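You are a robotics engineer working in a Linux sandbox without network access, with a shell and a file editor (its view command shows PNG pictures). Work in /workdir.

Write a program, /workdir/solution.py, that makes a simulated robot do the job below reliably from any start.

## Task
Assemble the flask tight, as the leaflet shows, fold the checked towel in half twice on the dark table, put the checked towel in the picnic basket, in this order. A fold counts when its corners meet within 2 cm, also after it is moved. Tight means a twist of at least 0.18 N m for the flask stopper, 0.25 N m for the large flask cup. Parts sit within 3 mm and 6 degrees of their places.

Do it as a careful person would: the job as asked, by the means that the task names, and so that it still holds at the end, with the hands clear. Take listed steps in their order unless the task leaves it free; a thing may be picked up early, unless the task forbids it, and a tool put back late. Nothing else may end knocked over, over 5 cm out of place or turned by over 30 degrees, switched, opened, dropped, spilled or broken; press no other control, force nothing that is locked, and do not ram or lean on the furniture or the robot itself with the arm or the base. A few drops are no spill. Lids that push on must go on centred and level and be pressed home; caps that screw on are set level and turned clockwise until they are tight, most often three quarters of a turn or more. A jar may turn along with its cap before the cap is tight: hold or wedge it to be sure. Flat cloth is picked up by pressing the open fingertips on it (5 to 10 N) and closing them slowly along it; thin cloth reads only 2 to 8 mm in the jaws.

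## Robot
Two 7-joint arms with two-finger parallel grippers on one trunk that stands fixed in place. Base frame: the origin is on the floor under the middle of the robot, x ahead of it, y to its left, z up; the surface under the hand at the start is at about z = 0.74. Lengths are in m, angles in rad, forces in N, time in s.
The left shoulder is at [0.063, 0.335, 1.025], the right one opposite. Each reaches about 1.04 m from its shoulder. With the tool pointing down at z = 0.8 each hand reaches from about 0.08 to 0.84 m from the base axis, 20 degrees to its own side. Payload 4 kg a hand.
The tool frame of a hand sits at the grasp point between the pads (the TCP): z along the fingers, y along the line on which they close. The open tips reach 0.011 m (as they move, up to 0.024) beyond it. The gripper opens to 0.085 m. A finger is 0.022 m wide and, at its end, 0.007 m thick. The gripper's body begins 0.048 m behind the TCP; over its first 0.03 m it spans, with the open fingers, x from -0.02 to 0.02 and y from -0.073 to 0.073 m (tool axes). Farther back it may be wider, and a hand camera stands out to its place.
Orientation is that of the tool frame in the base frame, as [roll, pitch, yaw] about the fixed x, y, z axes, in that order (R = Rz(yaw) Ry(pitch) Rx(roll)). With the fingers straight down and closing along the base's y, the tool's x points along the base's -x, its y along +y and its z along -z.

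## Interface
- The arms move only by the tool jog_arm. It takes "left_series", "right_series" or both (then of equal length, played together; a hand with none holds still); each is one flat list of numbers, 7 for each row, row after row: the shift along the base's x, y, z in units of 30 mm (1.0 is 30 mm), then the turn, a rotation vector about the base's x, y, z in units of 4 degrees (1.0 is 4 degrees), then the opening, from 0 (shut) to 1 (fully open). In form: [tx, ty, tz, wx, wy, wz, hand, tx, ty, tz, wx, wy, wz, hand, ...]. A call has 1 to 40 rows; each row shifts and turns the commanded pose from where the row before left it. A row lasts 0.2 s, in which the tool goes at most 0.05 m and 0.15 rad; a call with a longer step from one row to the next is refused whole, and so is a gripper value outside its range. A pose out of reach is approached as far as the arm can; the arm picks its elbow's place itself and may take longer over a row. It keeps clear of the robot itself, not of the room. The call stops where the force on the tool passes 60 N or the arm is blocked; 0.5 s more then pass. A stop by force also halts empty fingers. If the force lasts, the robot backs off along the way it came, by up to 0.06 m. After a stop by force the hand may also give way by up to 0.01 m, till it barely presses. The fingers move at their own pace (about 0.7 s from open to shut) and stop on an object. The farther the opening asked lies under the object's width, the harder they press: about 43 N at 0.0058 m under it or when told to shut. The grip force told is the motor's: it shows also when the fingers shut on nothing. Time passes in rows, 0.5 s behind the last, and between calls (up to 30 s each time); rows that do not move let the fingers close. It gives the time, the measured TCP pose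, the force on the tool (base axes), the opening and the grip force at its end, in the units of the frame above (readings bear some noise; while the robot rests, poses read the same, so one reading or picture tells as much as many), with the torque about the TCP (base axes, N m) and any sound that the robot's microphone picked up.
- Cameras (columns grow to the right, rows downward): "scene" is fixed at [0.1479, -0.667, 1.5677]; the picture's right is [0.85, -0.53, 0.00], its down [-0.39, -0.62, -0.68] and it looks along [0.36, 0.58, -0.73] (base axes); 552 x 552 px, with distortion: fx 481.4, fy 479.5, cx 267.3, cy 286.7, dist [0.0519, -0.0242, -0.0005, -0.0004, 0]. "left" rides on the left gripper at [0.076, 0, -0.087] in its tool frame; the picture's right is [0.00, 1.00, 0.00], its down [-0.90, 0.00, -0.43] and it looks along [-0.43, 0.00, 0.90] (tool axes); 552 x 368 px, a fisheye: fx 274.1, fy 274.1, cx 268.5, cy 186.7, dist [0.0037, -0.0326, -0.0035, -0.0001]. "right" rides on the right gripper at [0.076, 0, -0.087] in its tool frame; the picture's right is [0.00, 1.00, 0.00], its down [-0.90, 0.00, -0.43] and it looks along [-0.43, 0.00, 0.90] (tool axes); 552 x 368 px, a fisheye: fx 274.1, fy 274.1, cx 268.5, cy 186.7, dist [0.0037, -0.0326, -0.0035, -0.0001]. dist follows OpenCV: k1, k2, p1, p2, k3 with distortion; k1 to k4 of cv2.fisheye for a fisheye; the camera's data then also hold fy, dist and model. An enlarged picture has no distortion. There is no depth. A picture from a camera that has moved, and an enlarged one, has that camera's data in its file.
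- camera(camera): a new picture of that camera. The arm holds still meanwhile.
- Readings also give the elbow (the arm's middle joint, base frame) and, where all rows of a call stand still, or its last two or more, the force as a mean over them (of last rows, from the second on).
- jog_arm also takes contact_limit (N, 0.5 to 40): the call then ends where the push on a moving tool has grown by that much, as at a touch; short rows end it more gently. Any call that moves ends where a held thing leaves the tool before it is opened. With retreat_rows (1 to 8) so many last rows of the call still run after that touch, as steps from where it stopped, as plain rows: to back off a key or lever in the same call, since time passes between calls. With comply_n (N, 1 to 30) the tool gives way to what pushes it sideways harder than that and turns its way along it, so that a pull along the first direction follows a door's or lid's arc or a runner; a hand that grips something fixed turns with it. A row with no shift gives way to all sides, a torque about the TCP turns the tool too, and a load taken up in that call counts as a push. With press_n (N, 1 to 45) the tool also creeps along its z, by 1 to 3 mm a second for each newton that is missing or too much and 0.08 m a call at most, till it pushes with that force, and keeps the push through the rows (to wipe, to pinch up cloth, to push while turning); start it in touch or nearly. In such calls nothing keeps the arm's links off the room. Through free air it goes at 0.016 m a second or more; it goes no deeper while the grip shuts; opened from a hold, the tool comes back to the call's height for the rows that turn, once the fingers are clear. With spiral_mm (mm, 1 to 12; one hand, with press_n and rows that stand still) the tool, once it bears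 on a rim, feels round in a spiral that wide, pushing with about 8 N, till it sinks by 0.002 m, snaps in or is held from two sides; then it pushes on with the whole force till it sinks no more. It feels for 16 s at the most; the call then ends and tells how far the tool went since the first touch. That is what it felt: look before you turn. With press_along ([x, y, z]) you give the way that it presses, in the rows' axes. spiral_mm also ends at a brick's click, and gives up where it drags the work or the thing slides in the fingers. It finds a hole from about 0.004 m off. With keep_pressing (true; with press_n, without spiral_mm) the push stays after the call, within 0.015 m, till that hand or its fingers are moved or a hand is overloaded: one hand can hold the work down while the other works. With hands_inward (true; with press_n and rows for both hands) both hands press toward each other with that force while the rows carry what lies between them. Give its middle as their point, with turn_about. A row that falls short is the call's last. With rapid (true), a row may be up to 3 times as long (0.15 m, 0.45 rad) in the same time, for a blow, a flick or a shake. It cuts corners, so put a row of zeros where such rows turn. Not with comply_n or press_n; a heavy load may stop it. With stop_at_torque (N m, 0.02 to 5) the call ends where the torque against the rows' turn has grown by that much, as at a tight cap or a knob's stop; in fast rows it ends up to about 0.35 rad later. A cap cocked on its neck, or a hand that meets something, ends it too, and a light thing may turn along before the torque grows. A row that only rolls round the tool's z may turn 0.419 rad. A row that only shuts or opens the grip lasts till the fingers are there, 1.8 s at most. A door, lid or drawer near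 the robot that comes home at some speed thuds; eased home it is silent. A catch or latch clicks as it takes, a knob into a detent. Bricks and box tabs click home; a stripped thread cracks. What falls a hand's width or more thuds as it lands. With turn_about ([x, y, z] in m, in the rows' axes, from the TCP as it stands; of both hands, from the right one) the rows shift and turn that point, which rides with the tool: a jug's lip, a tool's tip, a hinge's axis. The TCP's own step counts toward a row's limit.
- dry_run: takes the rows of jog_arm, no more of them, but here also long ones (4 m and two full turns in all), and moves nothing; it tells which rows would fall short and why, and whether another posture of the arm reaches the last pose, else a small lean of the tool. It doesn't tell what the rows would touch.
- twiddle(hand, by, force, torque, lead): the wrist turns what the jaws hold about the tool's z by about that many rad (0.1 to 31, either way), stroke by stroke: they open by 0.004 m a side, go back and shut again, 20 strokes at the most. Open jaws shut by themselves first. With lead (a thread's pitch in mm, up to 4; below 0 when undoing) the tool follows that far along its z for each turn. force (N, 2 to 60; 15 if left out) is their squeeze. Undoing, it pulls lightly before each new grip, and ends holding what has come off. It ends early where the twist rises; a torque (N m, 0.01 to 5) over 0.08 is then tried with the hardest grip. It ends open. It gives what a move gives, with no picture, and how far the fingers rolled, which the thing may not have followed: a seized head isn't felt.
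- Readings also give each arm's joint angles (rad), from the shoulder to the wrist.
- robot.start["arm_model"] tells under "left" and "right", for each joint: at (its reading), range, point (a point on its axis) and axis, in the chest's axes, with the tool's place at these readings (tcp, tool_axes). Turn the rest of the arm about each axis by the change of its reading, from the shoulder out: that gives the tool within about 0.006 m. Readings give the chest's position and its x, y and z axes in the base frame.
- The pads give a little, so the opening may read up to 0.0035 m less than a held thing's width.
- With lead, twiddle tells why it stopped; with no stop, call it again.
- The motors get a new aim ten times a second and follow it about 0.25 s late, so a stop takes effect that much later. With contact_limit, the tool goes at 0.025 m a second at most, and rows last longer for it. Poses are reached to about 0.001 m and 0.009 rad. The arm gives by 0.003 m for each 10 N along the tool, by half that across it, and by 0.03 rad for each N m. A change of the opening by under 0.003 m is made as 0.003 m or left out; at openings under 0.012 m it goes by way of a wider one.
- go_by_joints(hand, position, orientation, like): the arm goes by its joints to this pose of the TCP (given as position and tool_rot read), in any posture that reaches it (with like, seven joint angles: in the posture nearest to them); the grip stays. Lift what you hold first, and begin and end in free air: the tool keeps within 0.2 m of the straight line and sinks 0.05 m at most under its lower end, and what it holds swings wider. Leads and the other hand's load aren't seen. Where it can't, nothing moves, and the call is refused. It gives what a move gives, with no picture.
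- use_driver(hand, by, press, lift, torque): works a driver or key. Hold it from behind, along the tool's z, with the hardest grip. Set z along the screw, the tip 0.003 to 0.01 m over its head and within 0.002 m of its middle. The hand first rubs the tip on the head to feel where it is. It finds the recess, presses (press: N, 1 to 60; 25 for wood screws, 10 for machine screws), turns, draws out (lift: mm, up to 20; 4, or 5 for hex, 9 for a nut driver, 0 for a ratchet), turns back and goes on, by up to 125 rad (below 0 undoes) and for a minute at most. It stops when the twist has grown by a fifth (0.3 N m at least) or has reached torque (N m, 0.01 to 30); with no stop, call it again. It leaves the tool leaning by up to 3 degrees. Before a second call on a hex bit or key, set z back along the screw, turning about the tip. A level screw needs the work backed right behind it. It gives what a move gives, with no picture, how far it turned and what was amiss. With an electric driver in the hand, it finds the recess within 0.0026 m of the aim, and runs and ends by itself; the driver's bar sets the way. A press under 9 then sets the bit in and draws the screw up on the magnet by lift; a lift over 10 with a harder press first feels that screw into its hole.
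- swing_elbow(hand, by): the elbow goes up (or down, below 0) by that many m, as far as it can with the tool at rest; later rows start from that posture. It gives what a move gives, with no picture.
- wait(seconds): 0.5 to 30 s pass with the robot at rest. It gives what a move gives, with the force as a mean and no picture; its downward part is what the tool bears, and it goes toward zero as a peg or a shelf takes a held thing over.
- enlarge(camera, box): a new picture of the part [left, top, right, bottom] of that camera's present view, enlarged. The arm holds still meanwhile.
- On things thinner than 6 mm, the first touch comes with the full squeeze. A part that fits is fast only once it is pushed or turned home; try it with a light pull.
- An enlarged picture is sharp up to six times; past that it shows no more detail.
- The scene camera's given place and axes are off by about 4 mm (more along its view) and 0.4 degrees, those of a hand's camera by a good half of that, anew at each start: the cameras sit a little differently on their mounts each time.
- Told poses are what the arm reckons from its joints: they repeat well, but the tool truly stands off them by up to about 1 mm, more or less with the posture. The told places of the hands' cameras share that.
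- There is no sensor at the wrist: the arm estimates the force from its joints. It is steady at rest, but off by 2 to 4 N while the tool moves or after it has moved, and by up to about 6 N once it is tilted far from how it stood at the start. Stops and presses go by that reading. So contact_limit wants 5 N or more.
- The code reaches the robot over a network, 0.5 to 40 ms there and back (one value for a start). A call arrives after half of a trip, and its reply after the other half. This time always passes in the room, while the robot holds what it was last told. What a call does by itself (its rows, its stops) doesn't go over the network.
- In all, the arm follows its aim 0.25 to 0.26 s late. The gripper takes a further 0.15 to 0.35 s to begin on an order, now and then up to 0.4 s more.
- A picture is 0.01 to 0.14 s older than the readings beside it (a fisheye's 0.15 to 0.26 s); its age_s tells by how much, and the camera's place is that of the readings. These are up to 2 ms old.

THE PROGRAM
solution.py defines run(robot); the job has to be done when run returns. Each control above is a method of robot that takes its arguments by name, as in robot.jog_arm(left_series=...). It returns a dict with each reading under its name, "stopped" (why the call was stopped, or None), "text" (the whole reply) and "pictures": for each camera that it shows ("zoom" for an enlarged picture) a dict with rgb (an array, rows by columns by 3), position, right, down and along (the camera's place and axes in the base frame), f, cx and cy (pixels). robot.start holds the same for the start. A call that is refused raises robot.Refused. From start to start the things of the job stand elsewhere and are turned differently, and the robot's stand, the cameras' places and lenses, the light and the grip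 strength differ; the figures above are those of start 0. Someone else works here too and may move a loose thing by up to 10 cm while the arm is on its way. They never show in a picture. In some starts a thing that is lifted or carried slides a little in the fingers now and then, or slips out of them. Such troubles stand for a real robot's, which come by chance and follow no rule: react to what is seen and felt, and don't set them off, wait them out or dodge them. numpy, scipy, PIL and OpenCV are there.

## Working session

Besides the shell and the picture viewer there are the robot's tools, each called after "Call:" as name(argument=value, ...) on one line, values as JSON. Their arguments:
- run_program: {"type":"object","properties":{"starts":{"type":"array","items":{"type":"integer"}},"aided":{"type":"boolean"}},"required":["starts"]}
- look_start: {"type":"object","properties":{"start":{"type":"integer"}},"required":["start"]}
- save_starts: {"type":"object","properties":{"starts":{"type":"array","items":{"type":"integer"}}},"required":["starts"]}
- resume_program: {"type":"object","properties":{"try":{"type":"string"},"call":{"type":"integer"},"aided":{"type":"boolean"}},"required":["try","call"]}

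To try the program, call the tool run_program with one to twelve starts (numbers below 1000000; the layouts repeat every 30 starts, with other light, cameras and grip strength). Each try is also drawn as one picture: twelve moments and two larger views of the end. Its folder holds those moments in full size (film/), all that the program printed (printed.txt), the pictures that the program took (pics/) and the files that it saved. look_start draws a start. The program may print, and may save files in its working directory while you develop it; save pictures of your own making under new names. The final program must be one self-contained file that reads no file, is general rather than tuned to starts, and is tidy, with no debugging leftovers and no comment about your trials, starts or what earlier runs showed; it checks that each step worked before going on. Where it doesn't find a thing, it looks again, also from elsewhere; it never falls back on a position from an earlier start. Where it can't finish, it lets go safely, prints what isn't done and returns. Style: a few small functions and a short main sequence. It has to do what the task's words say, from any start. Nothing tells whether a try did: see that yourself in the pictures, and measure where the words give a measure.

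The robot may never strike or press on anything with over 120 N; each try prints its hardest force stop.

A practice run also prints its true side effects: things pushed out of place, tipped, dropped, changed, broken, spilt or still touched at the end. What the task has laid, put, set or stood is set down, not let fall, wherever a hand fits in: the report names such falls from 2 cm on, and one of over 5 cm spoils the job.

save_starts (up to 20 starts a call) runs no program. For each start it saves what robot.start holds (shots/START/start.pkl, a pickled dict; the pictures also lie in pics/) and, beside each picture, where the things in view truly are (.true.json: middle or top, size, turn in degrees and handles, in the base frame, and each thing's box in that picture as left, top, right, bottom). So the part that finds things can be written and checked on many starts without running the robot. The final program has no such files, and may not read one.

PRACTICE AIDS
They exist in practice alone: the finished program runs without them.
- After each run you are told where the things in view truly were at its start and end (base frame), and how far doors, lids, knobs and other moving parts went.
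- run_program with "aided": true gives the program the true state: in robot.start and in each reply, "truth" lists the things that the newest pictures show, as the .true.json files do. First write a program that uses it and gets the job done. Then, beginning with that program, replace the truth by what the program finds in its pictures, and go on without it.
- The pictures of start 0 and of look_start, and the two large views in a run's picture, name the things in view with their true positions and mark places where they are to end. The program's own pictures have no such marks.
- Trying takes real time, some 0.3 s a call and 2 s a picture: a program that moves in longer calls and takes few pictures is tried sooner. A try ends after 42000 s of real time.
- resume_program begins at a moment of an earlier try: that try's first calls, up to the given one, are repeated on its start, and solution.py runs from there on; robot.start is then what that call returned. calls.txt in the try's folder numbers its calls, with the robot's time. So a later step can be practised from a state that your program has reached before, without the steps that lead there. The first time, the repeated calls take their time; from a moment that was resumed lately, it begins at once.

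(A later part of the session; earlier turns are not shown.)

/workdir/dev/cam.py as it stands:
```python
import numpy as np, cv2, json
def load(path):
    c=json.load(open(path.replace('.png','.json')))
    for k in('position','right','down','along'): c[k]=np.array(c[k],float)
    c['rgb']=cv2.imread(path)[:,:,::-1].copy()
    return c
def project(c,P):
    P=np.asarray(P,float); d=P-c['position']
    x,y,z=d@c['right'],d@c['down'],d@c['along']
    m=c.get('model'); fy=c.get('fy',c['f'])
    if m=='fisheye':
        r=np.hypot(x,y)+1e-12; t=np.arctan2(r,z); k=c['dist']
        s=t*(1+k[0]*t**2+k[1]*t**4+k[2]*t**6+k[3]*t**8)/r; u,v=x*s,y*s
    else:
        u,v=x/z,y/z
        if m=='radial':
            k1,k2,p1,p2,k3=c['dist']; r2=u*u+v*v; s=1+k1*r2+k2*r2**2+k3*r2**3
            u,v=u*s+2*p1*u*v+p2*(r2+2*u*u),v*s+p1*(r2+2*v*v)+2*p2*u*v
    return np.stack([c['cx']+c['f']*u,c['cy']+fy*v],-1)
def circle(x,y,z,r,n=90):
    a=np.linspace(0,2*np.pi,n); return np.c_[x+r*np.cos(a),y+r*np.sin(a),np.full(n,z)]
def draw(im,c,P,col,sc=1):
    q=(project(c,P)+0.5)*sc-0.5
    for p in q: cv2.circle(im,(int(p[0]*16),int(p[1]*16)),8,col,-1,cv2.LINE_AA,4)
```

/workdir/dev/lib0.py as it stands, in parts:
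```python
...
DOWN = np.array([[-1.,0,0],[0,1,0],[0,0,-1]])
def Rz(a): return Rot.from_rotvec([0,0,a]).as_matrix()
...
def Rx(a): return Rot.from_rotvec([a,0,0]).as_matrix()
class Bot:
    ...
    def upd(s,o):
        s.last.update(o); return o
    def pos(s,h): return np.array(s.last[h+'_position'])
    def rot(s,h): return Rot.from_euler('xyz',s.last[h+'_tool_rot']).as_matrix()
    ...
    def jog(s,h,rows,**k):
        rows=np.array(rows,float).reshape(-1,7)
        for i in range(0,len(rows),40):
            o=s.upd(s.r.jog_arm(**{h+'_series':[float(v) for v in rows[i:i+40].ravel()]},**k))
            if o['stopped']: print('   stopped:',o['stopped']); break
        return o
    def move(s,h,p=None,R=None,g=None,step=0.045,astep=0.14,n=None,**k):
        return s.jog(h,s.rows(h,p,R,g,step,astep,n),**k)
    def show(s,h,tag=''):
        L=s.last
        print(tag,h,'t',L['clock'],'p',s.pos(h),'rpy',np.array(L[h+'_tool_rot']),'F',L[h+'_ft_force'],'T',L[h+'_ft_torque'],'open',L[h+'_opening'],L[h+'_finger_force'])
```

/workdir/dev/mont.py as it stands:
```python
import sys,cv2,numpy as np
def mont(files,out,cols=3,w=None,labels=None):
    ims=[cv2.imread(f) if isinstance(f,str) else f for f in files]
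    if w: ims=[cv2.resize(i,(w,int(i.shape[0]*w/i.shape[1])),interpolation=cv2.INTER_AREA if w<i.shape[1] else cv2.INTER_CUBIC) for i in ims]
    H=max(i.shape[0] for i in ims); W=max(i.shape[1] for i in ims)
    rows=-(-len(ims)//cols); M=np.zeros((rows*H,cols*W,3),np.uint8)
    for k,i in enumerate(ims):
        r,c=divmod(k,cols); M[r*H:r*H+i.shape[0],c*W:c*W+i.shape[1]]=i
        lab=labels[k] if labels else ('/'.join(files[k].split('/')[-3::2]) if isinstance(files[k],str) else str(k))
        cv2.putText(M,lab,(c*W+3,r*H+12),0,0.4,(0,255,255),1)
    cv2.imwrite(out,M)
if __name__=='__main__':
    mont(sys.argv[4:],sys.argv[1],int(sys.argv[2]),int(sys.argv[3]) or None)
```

View /workdir/pics/m1.png

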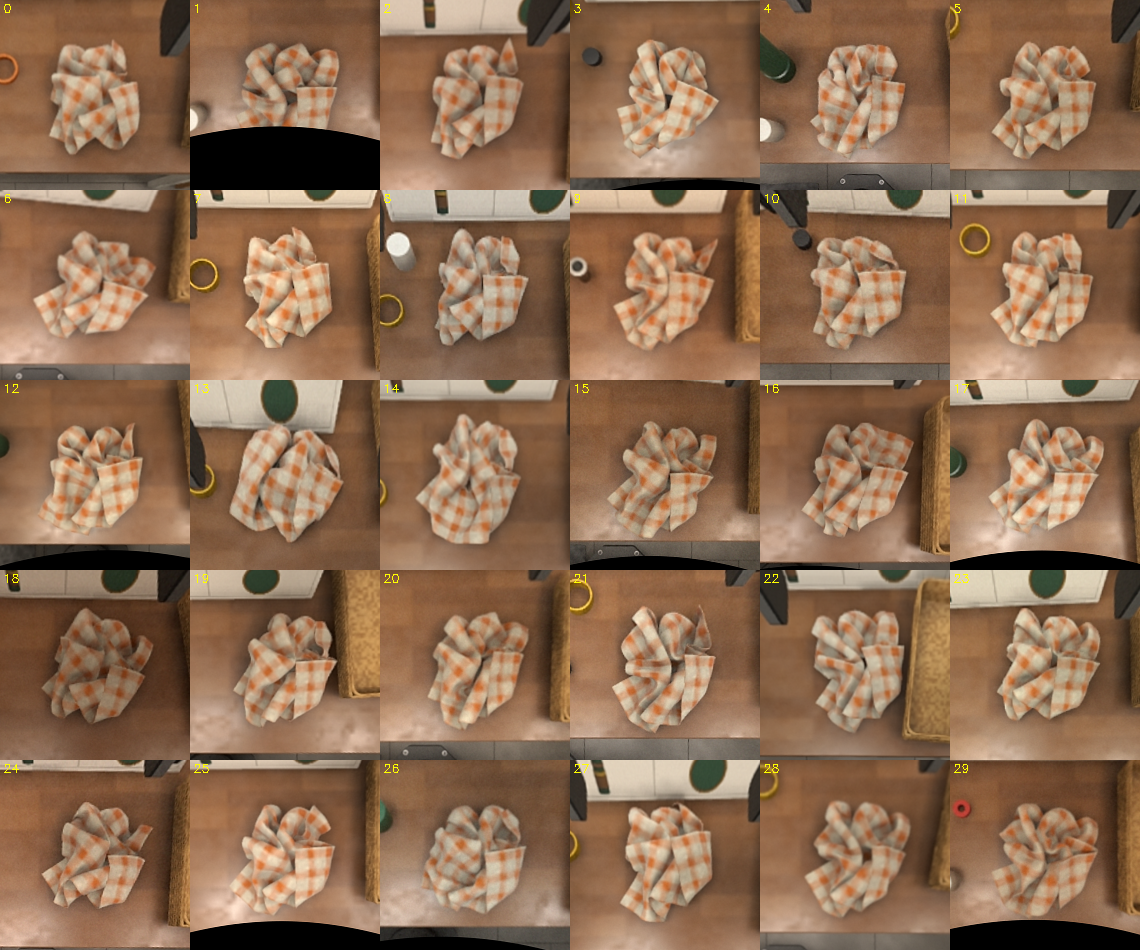

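```bash
cd /workdir; cat dev/lib0.py > solution.py; cat >> solution.py <<'E'
def tw(o):
    t=[t for t in o['truth'] if t['name']=='checked towel']
    if t: print('  towel',t[0]['own_corners'],t[0]['lies_open'],t[0]['top_z'])
def run(robot):
    b=Bot(robot)
    T={t['name']:t for t in robot.start['truth']}
    c=np.array(T['checked towel']['own_corners'][2])
    b.move('right',[c[0]-0.015,c[1]-0.015,0.9],DOWN,0.6)
    robot.camera(camera='right')
    b.move('right',[c[0]-0.015,c[1]-0.015,0.785],DOWN,0.6)
    robot.camera(camera='right')
    b.move('right',g=0); b.show('right')
    tw(robot.camera(camera='right'))
    for z in (0.9,1.05,1.25):
        o=b.move('right',[0.5,-0.1,z],DOWN,step=0.03); b.show('right'); tw(o)
        tw(robot.camera(camera='scene'))
    o=b.upd(robot.wait(seconds=2)); tw(o)
    tw(robot.camera(camera='right'))
    b.move('left',[0.5,0.2,1.0],Rx(-1.3)@Rz(-np.pi/2)@DOWN); b.show('left')
    tw(robot.camera(camera='left'))
E
```

```text
(no output)
```

Call:
run_program(starts=[0], aided=true)

```text
start 0: the program ran to its end; ended at 20 s after 16 calls; force stops 0; side effects: picnic towel is still touched; picture: runs/007_start0/film.png
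truly, at the start (base frame, m): tea flask middle [0.455, 0.419, 0.821], turned 79.0 degrees; cork sleeve middle [0.827, 0.21, 0.77], turned 154.0 degrees; grip band middle [0.553, 0.471, 0.749], turned -159.0 degrees; shoulder ring middle [0.58, 0.103, 0.745], turned -107.0 degrees; leaf infuser middle [0.772, 0.399, 0.765], turned -30.0 degrees; stopper seal middle [0.671, 0.438, 0.746], turned -28.0 degrees; small flask cup middle [0.574, 0.295, 0.764], turned -39.0 degrees; flask stopper middle [0.437, 0.157, 0.751], turned 141.0 degrees; large flask cup middle [0.476, 0.258, 0.771], turned -36.0 degrees; checked towel middle [0.52, -0.082, 0.762], its own corners [[0.526, -0.019, 0.741], [0.616, -0.112, 0.78], [0.513, -0.101, 0.795], [0.446, 0.011, 0.741]], 22% lying open; dark table top [0.63, 0.46, 0.74], turned -90.0 degrees; picnic basket top [0.552, -0.383, 0.745], turned -97.0 degrees; yellow vented lid middle [0.465, 0.64, 0.75], turned -90.0 degrees; airlock bell middle [0.56, 0.65, 0.755], turned -90.0 degrees; red airlock middle [0.68, 0.593, 0.778], turned -90.0 degrees
truly, at the end (base frame, m): tea flask middle [0.455, 0.419, 0.821], turned 79.0 degrees; cork sleeve middle [0.827, 0.21, 0.77], turned 154.0 degrees; grip band middle [0.553, 0.471, 0.749], turned -159.0 degrees; shoulder ring middle [0.58, 0.103, 0.745], turned -107.0 degrees; leaf infuser middle [0.772, 0.399, 0.765], turned -30.0 degrees; stopper seal middle [0.671, 0.438, 0.746], turned -28.0 degrees; small flask cup middle [0.574, 0.295, 0.764], turned -39.0 degrees; flask stopper middle [0.437, 0.157, 0.751], turned 141.0 degrees; large flask cup middle [0.476, 0.258, 0.771], turned -36.0 degrees; checked towel middle [0.497, -0.1, 1.081], its own corners [[0.527, -0.052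, 0.9], [0.544, -0.144, 0.937], [0.523, -0.106, 1.242], [0.483, -0.068, 1.001]], 10% lying open; dark table top [0.63, 0.46, 0.74], turned -90.0 degrees; picnic basket top [0.552, -0.383, 0.745], turned -97.0 degrees
 right t 8.4 p [ 0.4982 -0.1157  0.785 ] rpy [-3.137  0.005  3.139] F [-2.2, -1.4, 0.5] T [0.08, -0.38, 0.09] open 0.0036 9.9
  towel [[0.526, -0.019, 0.741], [0.604, -0.101, 0.78], [0.52, -0.119, 0.796], [0.443, 0.011, 0.741]] 0.21 0.796
 right t 9.8 p [ 0.4996 -0.0995  0.9001] rpy [ 3.14   0.    -3.133] F [-0.8, 0.4, -1.6] T [-0.04, -0.1, 0.0] open 0.0036 8.7
  towel [[0.526, -0.02, 0.741], [0.607, -0.1, 0.776], [0.521, -0.105, 0.911], [0.428, 0.002, 0.741]] 0.18 0.911
  towel [[0.526, -0.02, 0.741], [0.607, -0.1, 0.776], [0.521, -0.105, 0.911], [0.428, 0.002, 0.741]] 0.18 0.911
 right t 11.5 p [ 0.5002 -0.1011  1.0502] rpy [ 3.14  -0.002 -3.141] F [-2.3, 0.6, -0.5] T [-0.08, -0.35, -0.17] open 0.0036 9.1
  towel [[0.527, -0.054, 0.741], [0.536, -0.141, 0.754], [0.523, -0.106, 1.061], [0.478, -0.066, 0.821]] 0.09 1.061
  towel [[0.527, -0.054, 0.741], [0.536, -0.141, 0.754], [0.523, -0.106, 1.061], [0.478, -0.066, 0.821]] 0.09 1.061
 right t 13.7 p [ 0.4988 -0.1009  1.2314] rpy [3.128 0.023 3.133] F [-2.4, 0.5, -2.0] T [-0.24, -0.22, -0.05] open 0.0036 9.5
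  towel [[0.524, -0.051, 0.9], [0.543, -0.142, 0.937], [0.522, -0.106, 1.243], [0.482, -0.069, 1.002]] 0.1 1.243
  towel [[0.524, -0.051, 0.9], [0.543, -0.142, 0.937], [0.522, -0.106, 1.243], [0.482, -0.069, 1.002]] 0.1 1.243
  towel [[0.526, -0.052, 0.9], [0.544, -0.144, 0.937], [0.522, -0.106, 1.242], [0.483, -0.069, 1.001]] 0.1 1.242
  towel [[0.526, -0.052, 0.9], [0.544, -0.144, 0.937], [0.522, -0.106, 1.242], [0.483, -0.069, 1.001]] 0.1 1.242
 left t 19.6 p [0.5    0.2009 0.9997] rpy [3.129 1.304 1.557] F [-0.9, 0.4, 2.7] T [0.05, -0.04, 0.51] open 0.0851 0.0
  towel [[0.527, -0.052, 0.9], [0.544, -0.144, 0.937], [0.523, -0.106, 1.242], [0.483, -0.068, 1.001]] 0.1 1.242
```

```bash
cd /workdir; D=$(ls -d runs/* | tail -1); python3 dev/mont.py pics/m1.png 4 400 $(ls $D/pics/*png | tail -n +4)
```

```text
(no output)
```

View /workdir/pics/m1.png

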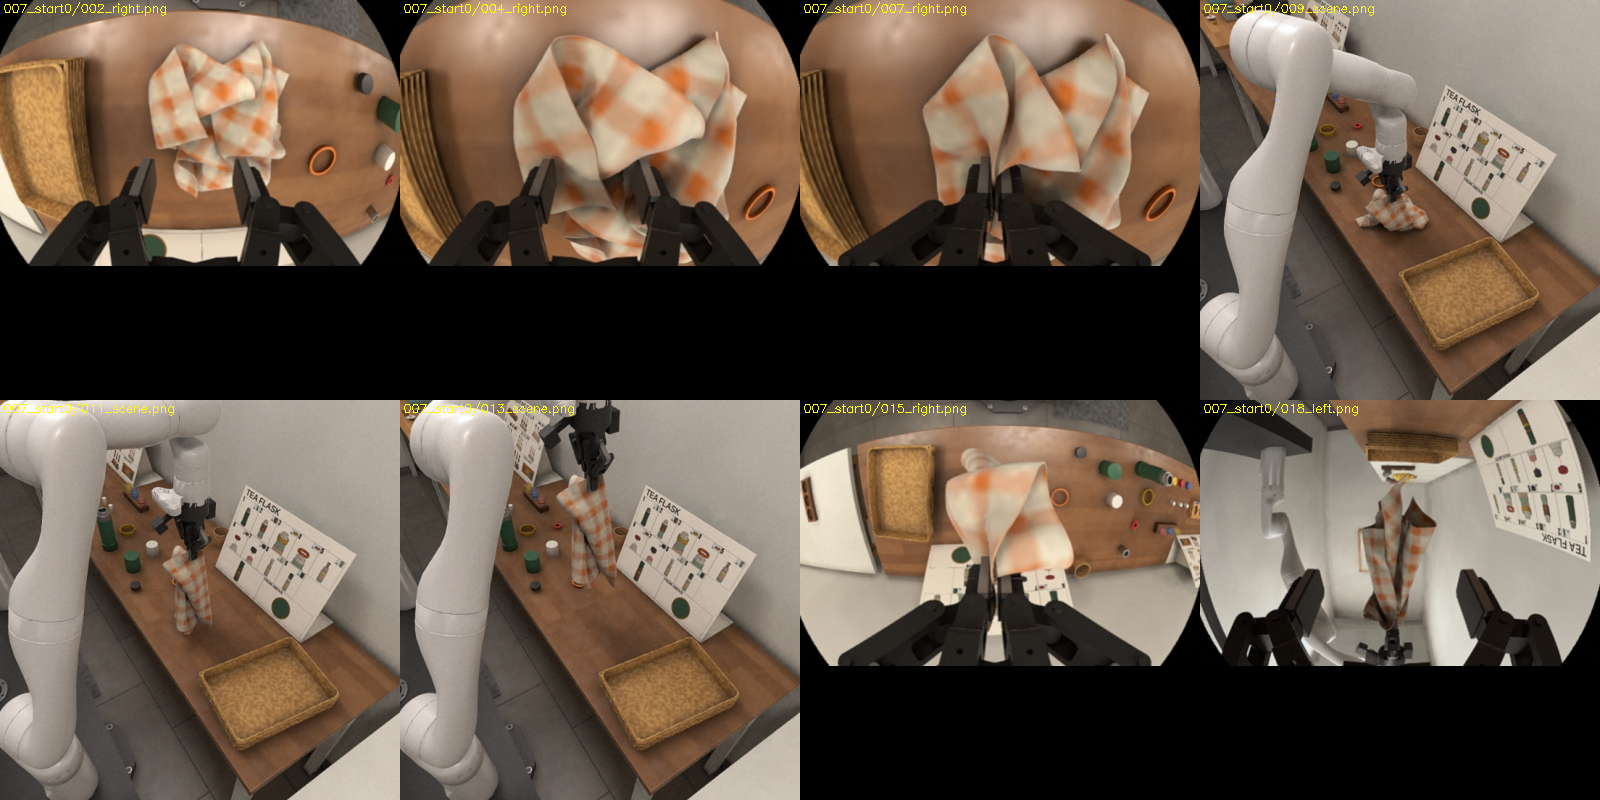

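```bash
cd /workdir; sed -n '/^def project/,/^def circle/p' dev/cam.py | head -n -1 > /tmp/proj.py; cat dev/lib0.py /tmp/proj.py > solution.py; cat >> solution.py <<'E'
import json
def zoom(b,h,P,r):
    c=dict(b.r.start['pictures'][h]); R=b.rot(h); R0=Rot.from_euler('xyz',b.r.start[h+'_tool_rot']).as_matrix()
    M=R@R0.T
    c['position']=b.pos(h)+M@(c['position']-np.array(b.r.start[h+'_position']))
    for k in('right','down','along'): c[k]=M@c[k]
    a=np.linspace(0,6.28,24); q=project(c,np.array(P)+r*np.c_[np.cos(a),np.sin(a),0*a])
    box=[int(max(0,q[:,0].min())),int(max(0,q[:,1].min())),int(min(552,q[:,0].max())),int(min(368,q[:,1].max()))]
    return b.r.enlarge(camera=h,box=box)
def run(robot):
    b=Bot(robot); log=[]
    T={t['name']:t for t in robot.start['truth']}
    b.move('right',[0.45,-0.35,1.1],DOWN)
    for n in ('tea flask','cork sleeve','grip band','shoulder ring','leaf infuser','stopper seal','small flask cup','flask stopper','large flask cup'):
        c=np.array(T[n]['centre']); c[2]=T[n]['foot_top_z'][1]
        b.move('left',[b.pos('left')[0],b.pos('left')[1],1.0])
        for yaw in ((0,-1.0,-2.0,1.0,2.0) if n=='tea flask' else (0,)):
            R=Rz(yaw)@DOWN
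            p=c-R@[0.076,0,0]+[0,0,0.1]
            b.move('left',[p[0],p[1],1.0],R)
            if n!='tea flask': b.move('left',p,R)
            zoom(b,'left',c,0.042)
            log.append((n,list(c),b.last['left_position'],b.last['left_tool_rot']))
    json.dump(log,open('log.json','w'))
    p0=b.pos('left')
    for d in ([0.0003,0,0],[0.0003,0,0],[0.0003,0,0],[0,0.0005,0],[0,-0.0005,0],[0,0,0],[0.001,0,0],[-0.001,0,0],[0,0,0]):
        b.jog('left',[np.r_[np.array(d)/0.03,0,0,0,1]]); print(d,b.pos('left')-p0,b.last['left_tool_rot'])
    for i in range(4):
        b.move('left',p0,DOWN); print(b.pos('left')-p0,b.last['left_tool_rot'])
E
```

```text
(no output)
```

Call:
run_program(starts=[2,6], aided=true)

```text
start 2: the program ran to its end; ended at 60 s after 57 calls; force stops 0; side effects: none; picture: runs/008_start2/film.png
truly, at the start (base frame, m): tea flask middle [0.514, 0.281, 0.821], turned 170.0 degrees; cork sleeve middle [0.651, 0.192, 0.77], turned -117.0 degrees; grip band middle [0.392, 0.292, 0.749], turned -10.0 degrees; shoulder ring middle [0.513, 0.378, 0.745], turned 99.0 degrees; leaf infuser middle [0.707, 0.432, 0.765], turned 135.0 degrees; stopper seal middle [0.559, 0.093, 0.746], turned -3.0 degrees; small flask cup middle [0.542, 0.171, 0.764], turned -117.0 degrees; flask stopper middle [0.611, 0.275, 0.751], turned -125.0 degrees; large flask cup middle [0.635, 0.383, 0.771], turned -4.0 degrees; checked towel middle [0.547, -0.132, 0.762], its own corners [[0.534, -0.098, 0.741], [0.655, -0.196, 0.772], [0.568, -0.145, 0.798], [0.458, -0.041, 0.741]], 23% lying open; dark table top [0.58, 0.41, 0.74], turned -90.0 degrees; picnic basket top [0.512, -0.433, 0.745], turned -93.0 degrees; flask leaflet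 middle [0.757, -0.14, 0.883], turned -89.0 degrees
truly, at the end (base frame, m): tea flask middle [0.514, 0.281, 0.821], turned 170.0 degrees; cork sleeve middle [0.651, 0.192, 0.77], turned -117.0 degrees; grip band middle [0.392, 0.292, 0.749], turned -10.0 degrees; shoulder ring middle [0.513, 0.378, 0.745], turned 99.0 degrees; leaf infuser middle [0.707, 0.432, 0.765], turned 135.0 degrees; stopper seal middle [0.559, 0.093, 0.746], turned -3.0 degrees; small flask cup middle [0.542, 0.171, 0.764], turned -117.0 degrees; flask stopper middle [0.611, 0.275, 0.751], turned -125.0 degrees; large flask cup middle [0.635, 0.383, 0.771], turned -4.0 degrees; checked towel middle [0.547, -0.132, 0.762], its own corners [[0.534, -0.098, 0.741], [0.655, -0.196, 0.772], [0.568, -0.145, 0.798], [0.458, -0.041, 0.741]], 23% lying open; dark table top [0.58, 0.41, 0.74], turned -90.0 degrees; picnic basket top [0.512, -0.433, 0.745], turned -93.0 degrees; red airlock middle [0.63, 0.543, 0.778], turned -90.0 degrees; blue airlock middle [0.63, 0.605, 0.778], turned -90.0 degrees; drying block middle [0.63, 0.605, 0.753], turned -90.0 degrees; yellow airlock middle [0.63, 0.667, 0.778], turned -90.0 degrees
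[0.0003, 0, 0] [-0.0002 -0.0001 -0.0003] [-3.136, -0.004, 3.136]
[0.0003, 0, 0] [-0.0002  0.     -0.0002] [-3.136, -0.004, 3.136]
[0.0003, 0, 0] [ 0.0006 -0.0005 -0.0004] [-3.138, -0.004, 3.136]
[0, 0.0005, 0] [ 0.0012  0.0007 -0.0005] [-3.136, -0.004, 3.136]
[0, -0.0005, 0] [ 0.0011  0.0007 -0.0004] [-3.136, -0.004, 3.136]
[0, 0, 0] [ 0.0012  0.0007 -0.0004] [-3.136, -0.004, 3.136]
[0.001, 0, 0] [ 0.0019  0.0002 -0.0002] [-3.136, -0.004, 3.136]
[-0.001, 0, 0] [ 0.0011  0.0006 -0.0003] [-3.136, -0.004, 3.136]
[0, 0, 0] [ 0.0012  0.0006 -0.0001] [-3.136, -0.004, 3.136]
[-0.0004 -0.0002 -0.0002] [3.136, 0.0, -3.138]
[-0.0005 -0.0004 -0.0004] [3.138, -0.002, -3.138]
[ 0.0008 -0.0001  0.0005] [-3.132, 0.004, 3.136]
[-0.0002  0.0002 -0.0005] [3.138, -0.002, -3.138]

start 6: the program ran to its end; ended at 72 s after 57 calls; force stops 0; side effects: none; picture: runs/008_start6/film.png
truly, at the start (base frame, m): tea flask middle [0.483, 0.269, 0.821], turned 83.0 degrees; cork sleeve middle [0.581, 0.053, 0.77], turned 155.0 degrees; grip band middle [0.545, 0.166, 0.749], turned 58.0 degrees; shoulder ring middle [0.406, 0.109, 0.745], turned 71.0 degrees; leaf infuser middle [0.567, 0.341, 0.765], turned -3.0 degrees; stopper seal middle [0.632, 0.254, 0.746], turned 144.0 degrees; small flask cup middle [0.743, 0.338, 0.764], turned -61.0 degrees; flask stopper middle [0.377, 0.404, 0.751], turned 16.0 degrees; large flask cup middle [0.661, 0.437, 0.771], turned -54.0 degrees; checked towel middle [0.48, -0.183, 0.764], its own corners [[0.508, -0.128, 0.741], [0.524, -0.313, 0.741], [0.484, -0.196, 0.784], [0.456, -0.056, 0.741]], 25% lying open; dark table top [0.58, 0.41, 0.74], turned -90.0 degrees; picnic basket top [0.587, -0.452, 0.745], turned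 -95.0 degrees; flask leaflet middle [0.733, -0.094, 0.883], turned -96.0 degrees; red airlock middle [0.63, 0.543, 0.778], turned -90.0 degrees
truly, at the end (base frame, m): tea flask middle [0.483, 0.269, 0.821], turned 83.0 degrees; cork sleeve middle [0.581, 0.053, 0.77], turned 155.0 degrees; grip band middle [0.545, 0.166, 0.749], turned 58.0 degrees; shoulder ring middle [0.406, 0.109, 0.745], turned 71.0 degrees; leaf infuser middle [0.567, 0.341, 0.765], turned -3.0 degrees; stopper seal middle [0.632, 0.254, 0.746], turned 144.0 degrees; small flask cup middle [0.743, 0.338, 0.764], turned -61.0 degrees; flask stopper middle [0.377, 0.404, 0.751], turned 16.0 degrees; large flask cup middle [0.661, 0.437, 0.771], turned -54.0 degrees; checked towel middle [0.48, -0.183, 0.764], its own corners [[0.508, -0.128, 0.741], [0.524, -0.313, 0.741], [0.484, -0.196, 0.784], [0.456, -0.056, 0.741]], 25% lying open; dark table top [0.58, 0.41, 0.74], turned -90.0 degrees; picnic basket top [0.587, -0.452, 0.745], turned -95.0 degrees; red airlock middle [0.63, 0.543, 0.778], turned -90.0 degrees; blue airlock middle [0.63, 0.605, 0.778], turned -90.0 degrees; drying block middle [0.63, 0.605, 0.753], turned -90.0 degrees; yellow airlock middle [0.63, 0.667, 0.778], turned -90.0 degrees
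[0.0003, 0, 0] [-0.0005 -0.0001 -0.0005] [-3.14, -0.005, 3.142]
[0.0003, 0, 0] [-0.0005 -0.0001 -0.0004] [-3.14, -0.005, 3.142]
[0.0003, 0, 0] [ 0.0005 -0.0003 -0.0013] [-3.14, -0.005, 3.142]
[0, 0.0005, 0] [ 0.0008  0.0003 -0.0002] [-3.14, -0.005, 3.142]
[0, -0.0005, 0] [ 0.0008  0.0005 -0.0002] [-3.14, -0.005, 3.142]
[0, 0, 0] [ 0.0008  0.0005 -0.0002] [-3.14, -0.005, 3.142]
[0.001, 0, 0] [ 0.0017 -0.0001 -0.0004] [-3.14, -0.005, 3.142]
[-0.001, 0, 0] [ 0.0006 -0.0001 -0.001 ] [-3.14, -0.005, 3.142]
[0, 0, 0] [ 0.0005  0.     -0.0009] [-3.14, -0.005, 3.142]
[ 0.0005 -0.0003  0.    ] [3.135, 0.0, -3.141]
[-0.0005  0.0001  0.0001] [-3.135, 0.004, 3.141]
[-0.0006  0.0002  0.    ] [-3.14, -0.005, -3.141]
[0.0004 0.0003 0.0003] [3.135, 0.0, -3.142]
```

```bash
cd /workdir; D=$(ls -d runs/* | tail -1); ls $D; python3 dev/mont.py pics/m1.png 5 260 $(ls $D/pics/*zoom.png)
```

```text
calls.txt
film
film.png
log.json
pics
printed.txt
solution.py
```

View /workdir/pics/m1.png

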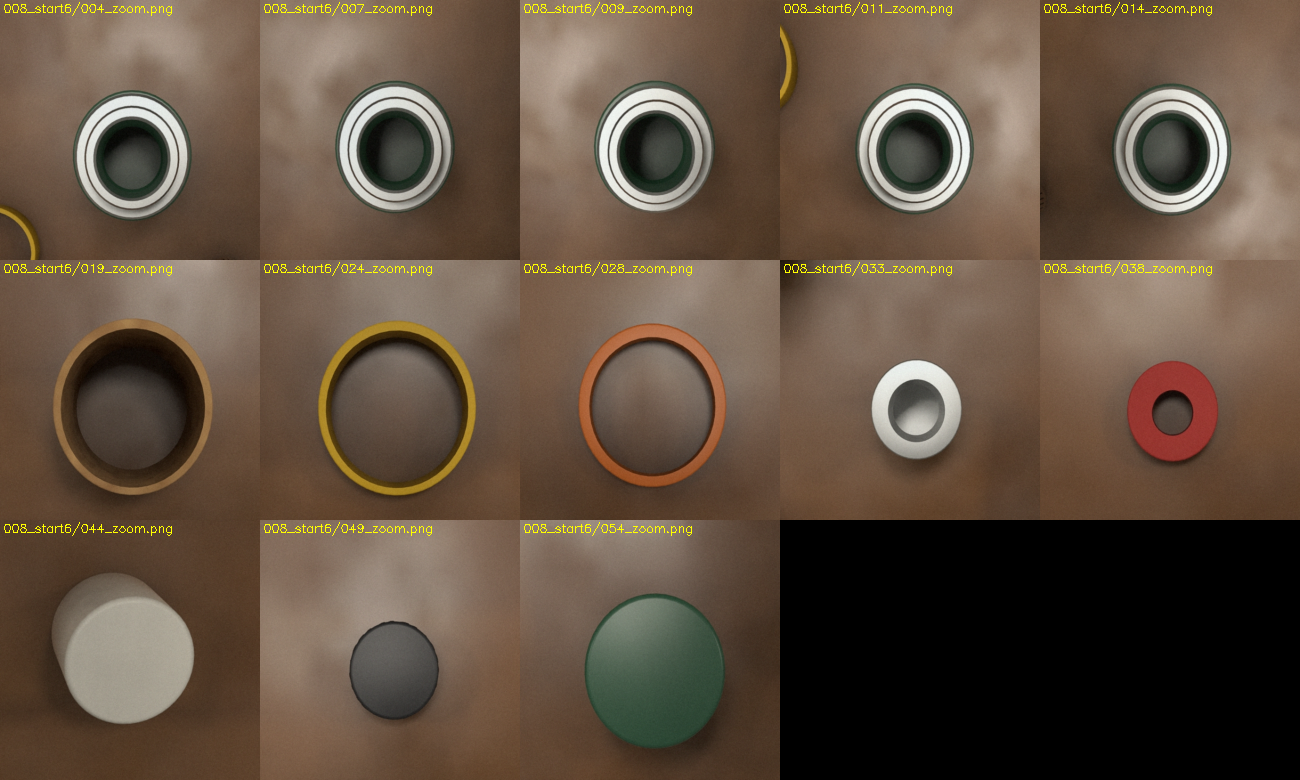

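```bash
cd /workdir; cat > dev/t3.py <<'E'
import sys; sys.path.insert(0,'dev')
from cam import *; import glob
from scipy.spatial.transform import Rotation as Rot
np.set_printoptions(precision=2,suppress=True,linewidth=200)
def sample(c,P):
    q=project(c,P).astype(np.float32)
    return cv2.remap(c['rgb'].astype(np.float32),q[...,0],q[...,1],cv2.INTER_LINEAR,borderMode=cv2.BORDER_REPLICATE)
A=np.linspace(0,2*np.pi,72,endpoint=False); U=np.c_[np.cos(A),np.sin(A),0*A]
def polar(c,p,rs): return sample(c,p+U[:,None,:]*rs[None,:,None])
def sym(c,p,rs):
    g=np.diff(cv2.GaussianBlur(np.sqrt(polar(c,p,rs)),(5,1),1.2),axis=1); return np.linalg.norm(g.mean(0),axis=1)
from scipy.optimize import minimize
for run in ('runs/008_start2','runs/008_start6'):
    log=json.load(open(run+'/log.json'))
    for (n,t,p,rpy),f in zip(log,sorted(glob.glob(run+'/pics/*zoom.png'))):
        c=load(f); t=np.array(t); rs=np.arange(0.004,0.034,0.0001)
        sc=lambda d:-(sym(c,t+[d[0]*1e-3,d[1]*1e-3,0],rs)**2).sum()
        G=[(x,y) for x in np.arange(-5,5.1,.7) for y in np.arange(-5,5.1,.7)]
        d=minimize(sc,min(G,key=sc),method='Nelder-Mead').x
        P=t+[d[0]*1e-3,d[1]*1e-3,0]; s=sym(c,P,rs)
        pk=[i for i in range(1,len(s)-1) if s[i]>s[i-1] and s[i]>=s[i+1] and s[i]>0.06]
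        R=Rot.from_euler('xyz',rpy).as_matrix()
        print(n[:12].ljust(12),d,'tool',(R.T@np.r_[d,0])[:2],'yaw %.1f'%rpy[2],' '.join('%.1f(%.2f)'%((rs[i]+.00005)*1e3,s[i]) for i in pk))
E
python3 dev/t3.py
```

```text
tea flask    [ 2.54 -0.46] tool [-2.54 -0.46] yaw -3.1 4.7(0.07) 6.0(0.10) 7.0(0.10) 7.5(0.07) 8.5(0.07) 10.7(0.30) 11.8(0.26) 13.8(1.53) 14.8(2.51) 17.6(3.00) 18.2(2.48) 19.0(0.11) 21.2(2.52) 22.2(0.57) 22.8(0.75)
tea flask    [-0.95 -0.34] tool [ 0.22 -0.98] yaw 2.1 4.8(0.09) 5.6(0.09) 6.7(0.07) 10.8(0.20) 11.9(0.21) 13.7(1.48) 14.8(2.59) 17.6(3.00) 18.2(2.50) 19.2(0.12) 21.2(2.37) 22.1(0.61) 22.8(0.59)
tea flask    [-0.56 -0.7 ] tool [-0.34 -0.83] yaw 2.1 4.7(0.09) 5.3(0.11) 6.1(0.08) 6.6(0.07) 7.4(0.07) 10.2(0.18) 10.9(0.09) 11.7(0.11) 12.3(0.12) 13.7(1.56) 14.8(2.64) 17.6(2.94) 18.2(2.53) 19.2(0.11) 21.2(1.61) 22.1(0.22) 22.5(0.18) 23.2(0.42)
tea flask    [0.56 0.97] tool [-1.12  0.05] yaw -2.1 4.9(0.08) 6.2(0.10) 6.7(0.09) 7.4(0.10) 8.0(0.07) 8.8(0.08) 10.9(0.46) 11.9(0.29) 13.8(1.49) 14.9(2.55) 17.7(2.97) 18.3(2.55) 19.1(0.11) 21.3(2.47) 22.3(0.63) 22.8(1.00)
tea flask    [1.83 2.47] tool [-1.48 -2.7 ] yaw -1.1 4.8(0.07) 5.2(0.07) 5.7(0.07) 6.3(0.09) 7.1(0.10) 8.1(0.08) 8.6(0.07) 9.4(0.07) 10.5(0.23) 11.6(0.16) 12.1(0.15) 12.6(0.06) 13.8(1.58) 14.8(2.43) 17.6(2.91) 18.2(2.51) 19.0(0.08) 21.2(2.08) 22.0(0.44) 23.0(0.48)
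cork sleeve  [ 0.67 -0.35] tool [-0.67 -0.35] yaw -3.1 13.0(0.07) 13.7(0.08) 14.5(0.08) 15.4(0.06) 16.2(0.09) 17.2(0.06) 20.6(0.28) 21.1(0.07) 21.6(0.07) 22.0(0.09) 22.6(0.07) 23.5(0.10) 24.0(0.09) 24.6(0.12) 25.9(0.08) 27.3(1.82) 30.2(0.76)
grip band    [ 1.07 -0.88] tool [-1.07 -0.88] yaw -3.1 21.8(0.06) 24.4(0.27) 25.2(0.36) 26.4(0.07) 27.4(2.17) 30.2(0.75)
shoulder rin [ 1.4  -1.65] tool [-1.39 -1.65] yaw -3.1 21.6(0.25) 22.9(0.31) 23.9(2.11) 28.0(0.63) 29.2(0.06)
leaf infuser [-0.86 -0.58] tool [ 0.86 -0.58] yaw 3.1 10.4(0.07) 10.9(1.00) 16.5(0.09) 17.1(1.54)
stopper seal [ 1.42 -0.7 ] tool [-1.42 -0.7 ] yaw -3.1 4.9(0.08) 6.4(0.27) 7.5(0.81) 7.9(1.85) 17.3(0.85) 18.3(0.08)
small flask  [ 1.27 -0.5 ] tool [-1.27 -0.51] yaw -3.1 20.4(0.11) 21.8(1.31)
flask stoppe [ 2.48 -0.54] tool [-2.47 -0.55] yaw -3.1 16.0(0.47) 16.4(0.46) 17.0(1.19)
large flask  [-0.29 -0.82] tool [ 0.29 -0.82] yaw 3.1 25.1(0.39) 25.7(0.28) 26.2(0.21) 26.6(0.90)
tea flask    [4.15 0.38] tool [-4.15  0.38] yaw 3.1 4.9(0.06) 5.6(0.08) 6.5(0.08) 7.3(0.13) 7.7(0.10) 8.2(0.11) 9.1(0.07) 9.6(0.06) 10.4(0.33) 11.4(0.22) 13.5(1.22) 14.6(2.22) 17.4(2.56) 17.9(2.28) 18.8(0.09) 20.9(1.95) 21.5(0.24) 22.1(0.28) 22.7(0.52)
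tea flask    [ 1.68 -0.44] tool [-1.28  1.18] yaw 2.1 4.7(0.07) 5.3(0.09) 6.2(0.11) 6.8(0.09) 7.4(0.07) 8.1(0.07) 10.3(0.25) 11.4(0.17) 11.8(0.13) 13.5(1.22) 14.6(2.18) 17.4(2.52) 17.9(2.16) 18.7(0.12) 19.1(0.10) 20.9(1.80) 21.5(0.27) 22.2(0.17) 22.7(0.44)
tea flask    [ 2.04 -0.53] tool [-1.18  1.75] yaw 1.9 4.7(0.09) 5.7(0.13) 6.2(0.10) 6.8(0.10) 7.5(0.08) 9.0(0.15) 12.6(0.12) 13.5(1.28) 14.5(2.14) 17.3(2.55) 17.9(2.20) 18.7(0.10) 20.5(0.58) 21.2(1.06) 22.1(0.21) 23.0(0.13) 23.6(0.26)
tea flask    [0.26 2.37] tool [-2.14  1.06] yaw -2.1 5.1(0.07) 5.9(0.08) 6.3(0.08) 6.7(0.09) 7.2(0.09) 7.6(0.11) 8.3(0.08) 8.8(0.08) 9.4(0.07) 10.6(0.27) 11.7(0.19) 13.5(1.25) 14.6(2.28) 17.4(2.64) 17.9(2.34) 18.8(0.11) 20.9(2.17) 21.9(0.45) 22.5(0.57)
tea flask    [-0.72  2.28] tool [-2.37 -0.3 ] yaw -1.1 4.8(0.08) 5.5(0.08) 6.3(0.08) 6.9(0.11) 8.1(0.10) 9.0(0.08) 9.4(0.08) 10.6(0.15) 11.2(0.16) 11.9(0.17) 13.6(1.30) 14.7(2.16) 17.5(2.50) 18.0(2.23) 18.8(0.08) 21.0(1.95) 21.9(0.52) 22.7(0.42)
cork sleeve  [1.7  0.76] tool [-1.7   0.76] yaw -3.1 15.3(0.08) 16.0(0.08) 16.8(0.12) 17.8(0.07) 18.8(0.08) 20.0(0.23) 20.6(0.13) 21.3(0.06) 22.1(0.11) 22.6(0.10) 23.6(0.10) 24.0(0.10) 24.6(0.08) 25.1(0.09) 27.0(1.59) 29.8(0.54)
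grip band    [2.42 2.24] tool [-2.42  2.24] yaw 3.1 20.8(0.06) 21.4(0.08) 22.2(0.11) 23.3(0.21) 24.6(0.27) 25.6(0.08) 26.9(1.87) 29.8(0.78)
shoulder rin [1.63 0.34] tool [-1.63  0.34] yaw 3.1 22.5(0.54) 23.5(1.75) 27.6(0.57)
leaf infuser [1.44 1.4 ] tool [-1.44  1.4 ] yaw 3.1 8.3(0.53) 8.9(0.06) 10.7(2.12) 16.8(1.77) 17.3(0.13)
stopper seal [2.34 0.38] tool [-2.34  0.36] yaw -3.1 5.6(0.19) 7.3(0.51) 7.8(1.57) 17.2(0.57) 17.8(0.07) 18.5(0.10)
small flask  [0.08 1.09] tool [-0.08  1.09] yaw -3.1 21.8(1.10)
flask stoppe [2.06 1.16] tool [-2.06  1.16] yaw -3.1 15.8(0.53) 16.8(1.51)
large flask  [2.75 1.68] tool [-2.75  1.68] yaw 3.1 24.9(0.29) 25.5(0.24) 26.3(0.55)
```

```bash
cd /workdir; python3 - <<'E'
s=open('solution.py').read()
s=s.replace("            zoom(b,'left',c,0.042)","            b.upd(robot.wait(seconds=0.5)); zoom(b,'left',c,0.042)")
s=s[:s.index("    p0=b.pos")]
s=s.replace("(0,-1.0,-2.0,1.0,2.0)","(0,-0.8,-1.57,0,0.8,1.57,2.3,0)").replace("if n!='tea flask': b.move('left',p,R)","b.move('left',p,R)")
open('solution.py','w').write(s)
s=open('dev/t3.py').read()
s=s.replace("('runs/008_start2','runs/008_start6')","sorted(glob.glob('runs/009*'))").replace("s[i]>0.06","s[i]>0.7")
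open('dev/t3.py','w').write(s)
E
```

```text
(no output)
```

Call:
run_program(starts=[2,5], aided=true)

```text
start 2: the program ran to its end; ended at 76 s after 74 calls; force stops 0; side effects: none; picture: runs/009_start2/film.png
truly, at the start (base frame, m): tea flask middle [0.514, 0.281, 0.821], turned 170.0 degrees; cork sleeve middle [0.651, 0.192, 0.77], turned -117.0 degrees; grip band middle [0.392, 0.292, 0.749], turned -10.0 degrees; shoulder ring middle [0.513, 0.378, 0.745], turned 99.0 degrees; leaf infuser middle [0.707, 0.432, 0.765], turned 135.0 degrees; stopper seal middle [0.559, 0.093, 0.746], turned -3.0 degrees; small flask cup middle [0.542, 0.171, 0.764], turned -117.0 degrees; flask stopper middle [0.611, 0.275, 0.751], turned -125.0 degrees; large flask cup middle [0.635, 0.383, 0.771], turned -4.0 degrees; checked towel middle [0.547, -0.132, 0.762], its own corners [[0.534, -0.098, 0.741], [0.655, -0.196, 0.772], [0.568, -0.145, 0.798], [0.458, -0.041, 0.741]], 23% lying open; dark table top [0.58, 0.41, 0.74], turned -90.0 degrees; picnic basket top [0.512, -0.433, 0.745], turned -93.0 degrees; flask leaflet middle [0.757, -0.14, 0.883], turned -89.0 degrees
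truly, at the end (base frame, m): tea flask middle [0.514, 0.281, 0.821], turned 170.0 degrees; cork sleeve middle [0.651, 0.192, 0.77], turned -117.0 degrees; grip band middle [0.392, 0.292, 0.749], turned -10.0 degrees; shoulder ring middle [0.513, 0.378, 0.745], turned 99.0 degrees; leaf infuser middle [0.707, 0.432, 0.765], turned 135.0 degrees; stopper seal middle [0.559, 0.093, 0.746], turned -3.0 degrees; small flask cup middle [0.542, 0.171, 0.764], turned -117.0 degrees; flask stopper middle [0.611, 0.275, 0.751], turned -125.0 degrees; large flask cup middle [0.635, 0.383, 0.771], turned -4.0 degrees; checked towel middle [0.547, -0.132, 0.762], its own corners [[0.534, -0.098, 0.741], [0.655, -0.196, 0.772], [0.568, -0.145, 0.798], [0.458, -0.041, 0.741]], 23% lying open; dark table top [0.58, 0.41, 0.74], turned -90.0 degrees; picnic basket top [0.512, -0.433, 0.745], turned -93.0 degrees; red airlock middle [0.63, 0.543, 0.778], turned -90.0 degrees; blue airlock middle [0.63, 0.605, 0.778], turned -90.0 degrees; drying block middle [0.63, 0.605, 0.753], turned -90.0 degrees; yellow airlock middle [0.63, 0.667, 0.778], turned -90.0 degrees

start 5: the program ran to its end; ended at 83 s after 74 calls; force stops 0; side effects: none; picture: runs/009_start5/film.png
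truly, at the start (base frame, m): tea flask middle [0.534, 0.405, 0.821], turned -8.0 degrees; cork sleeve middle [0.585, 0.504, 0.77], turned -12.0 degrees; grip band middle [0.622, 0.143, 0.749], turned 65.0 degrees; shoulder ring middle [0.427, 0.197, 0.745], turned 148.0 degrees; leaf infuser middle [0.373, 0.299, 0.765], turned -19.0 degrees; stopper seal middle [0.422, 0.514, 0.746], turned -91.0 degrees; small flask cup middle [0.521, 0.198, 0.764], turned 144.0 degrees; flask stopper middle [0.553, 0.302, 0.751], turned 146.0 degrees; large flask cup middle [0.665, 0.379, 0.771], turned 161.0 degrees; checked towel middle [0.468, -0.068, 0.761], its own corners [[0.465, -0.03, 0.741], [0.571, -0.124, 0.749], [0.481, -0.083, 0.791], [0.399, 0.047, 0.741]], 25% lying open; dark table top [0.58, 0.51, 0.74], turned -90.0 degrees; picnic basket top [0.579, -0.356, 0.745], turned -95.0 degrees; flask leaflet middle [0.765, 0.006, 0.883], turned -91.0 degrees
truly, at the end (base frame, m): tea flask middle [0.534, 0.405, 0.821], turned -8.0 degrees; cork sleeve middle [0.585, 0.504, 0.77], turned -12.0 degrees; grip band middle [0.622, 0.143, 0.749], turned 65.0 degrees; shoulder ring middle [0.427, 0.197, 0.745], turned 148.0 degrees; leaf infuser middle [0.373, 0.299, 0.765], turned -19.0 degrees; stopper seal middle [0.422, 0.514, 0.746], turned -91.0 degrees; small flask cup middle [0.521, 0.198, 0.764], turned 144.0 degrees; flask stopper middle [0.553, 0.302, 0.751], turned 146.0 degrees; large flask cup middle [0.665, 0.379, 0.771], turned 161.0 degrees; checked towel middle [0.468, -0.068, 0.761], its own corners [[0.465, -0.03, 0.741], [0.571, -0.124, 0.749], [0.481, -0.083, 0.791], [0.399, 0.047, 0.741]], 25% lying open; dark table top [0.58, 0.51, 0.74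], turned -90.0 degrees; picnic basket top [0.579, -0.356, 0.745], turned -95.0 degrees; red airlock middle [0.63, 0.643, 0.778], turned -90.0 degrees; blue airlock middle [0.63, 0.705, 0.778], turned -90.0 degrees; picnic basket middle [0.579, -0.356, 0.767], turned -95.0 degrees; drying block middle [0.63, 0.705, 0.753], turned -90.0 degrees
```

```bash
cd /workdir; python3 dev/t3.py
```

```text
tea flask    [ 0.63 -0.3 ] tool [-0.63 -0.3 ] yaw 3.1 13.8(1.56) 14.9(2.59) 17.7(2.90) 18.3(2.50) 21.3(2.50) 22.9(0.91)
tea flask    [-0.59 -0.24] tool [ 0.24 -0.59] yaw 2.3 13.8(1.54) 14.9(2.50) 17.7(2.85) 18.3(2.36) 21.3(2.41) 22.8(0.97)
tea flask    [-0.65  0.14] tool [ 0.44 -0.5 ] yaw 2.1 13.8(1.60) 14.9(2.45) 17.6(2.93) 18.3(2.44) 21.5(1.31)
tea flask    [ 0.53 -0.23] tool [-0.53 -0.23] yaw 3.1 13.8(1.52) 14.9(2.61) 17.7(2.97) 18.3(2.53) 21.3(2.50) 22.9(0.98)
tea flask    [1.34 0.47] tool [-1.28 -0.62] yaw -2.3 13.8(1.57) 14.9(2.57) 17.6(2.95) 18.3(2.53) 21.2(2.46) 22.9(0.81)
tea flask    [1.28 1.22] tool [-1.23 -1.28] yaw -1.6 13.8(1.59) 14.9(2.53) 17.6(2.97) 18.2(2.51) 21.2(2.55) 22.8(1.10)
tea flask    [1.04 2.03] tool [-0.82 -2.12] yaw -0.8 13.8(1.60) 14.8(2.26) 17.6(2.71) 18.2(2.28) 21.2(2.17) 22.1(0.73) 22.8(0.78)
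tea flask    [ 0.56 -0.17] tool [-0.56 -0.17] yaw -3.1 13.8(1.51) 14.8(2.51) 17.6(3.00) 18.2(2.47) 21.2(2.56) 22.8(1.03)
cork sleeve  [ 0.6  -0.71] tool [-0.6  -0.71] yaw 3.1 27.3(1.92) 30.2(0.74)
grip band    [ 1.1  -1.14] tool [-1.1  -1.14] yaw 3.1 27.3(2.19) 30.2(0.76)
shoulder rin [ 0.56 -0.41] tool [-0.56 -0.41] yaw -3.1 24.0(2.24)
leaf infuser [-0.11 -0.29] tool [ 0.11 -0.29] yaw -3.1 10.9(1.04) 17.3(1.59)
stopper seal [ 0.52 -0.09] tool [-0.52 -0.09] yaw -3.1 7.5(0.83) 7.9(1.89) 17.4(0.83)
small flask  [ 0.94 -0.38] tool [-0.94 -0.38] yaw 3.1 21.8(1.32)
flask stoppe [ 0.85 -0.39] tool [-0.85 -0.39] yaw 3.1 17.1(1.24)
large flask  [ 0.08 -0.85] tool [-0.08 -0.85] yaw -3.1 26.6(0.86)
tea flask    [-2.69  3.02] tool [2.71 3.  ] yaw 3.1 14.0(1.38) 15.1(2.46) 17.9(2.86) 18.5(2.38) 21.5(1.97)
tea flask    [-0.42  4.18] tool [3.01 2.93] yaw 2.4 14.0(1.49) 15.1(2.54) 17.9(2.93) 18.5(2.34) 21.7(1.19)
tea flask    [-0.7   4.05] tool [3.2  2.57] yaw 2.4 14.0(1.46) 15.1(2.30) 17.9(2.70) 18.5(2.32) 21.9(1.09)
tea flask    [-2.67  2.75] tool [2.66 2.76] yaw -3.1 14.0(1.43) 15.1(2.53) 17.9(2.95) 18.5(2.43) 21.5(1.94)
tea flask    [-3.12  0.46] tool [1.85 2.55] yaw -2.3 14.0(1.41) 15.1(2.61) 17.9(3.03) 18.5(2.48) 21.5(2.26)
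tea flask    [-2.09 -1.57] tool [1.59 2.08] yaw -1.6 14.0(1.37) 15.0(2.61) 17.9(2.93) 18.5(2.53) 21.5(2.45) 22.4(0.73)
tea flask    [ 0.27 -2.04] tool [1.71 1.15] yaw -0.8 14.0(1.45) 15.1(2.51) 17.9(2.76) 18.5(2.24) 21.5(2.01)
tea flask    [-2.71  2.77] tool [2.7  2.78] yaw 3.1 14.0(1.41) 15.1(2.54) 17.9(2.92) 18.5(2.36) 21.5(2.01)
cork sleeve  [-3.11  3.08] tool [3.11 3.07] yaw 3.1 27.7(1.74)
grip band    [-2.71  2.77] tool [2.71 2.77] yaw -3.1 27.7(2.24) 30.6(0.99)
shoulder rin [-1.91  1.9 ] tool [1.91 1.9 ] yaw -3.1 24.4(2.22)
leaf infuser [-2.18  1.8 ] tool [2.18 1.8 ] yaw 3.1 11.0(2.45) 17.2(2.05)
stopper seal [-2.64  2.58] tool [2.62 2.59] yaw -3.1 7.6(0.99) 8.0(1.80) 17.6(1.06)
small flask  [-2.23  2.89] tool [2.22 2.89] yaw -3.1 22.1(1.32)
flask stoppe [-2.25  2.17] tool [2.25 2.17] yaw 3.1 17.3(1.26)
large flask  [-3.3   2.89] tool [3.31 2.88] yaw 3.1 27.0(0.83)
```

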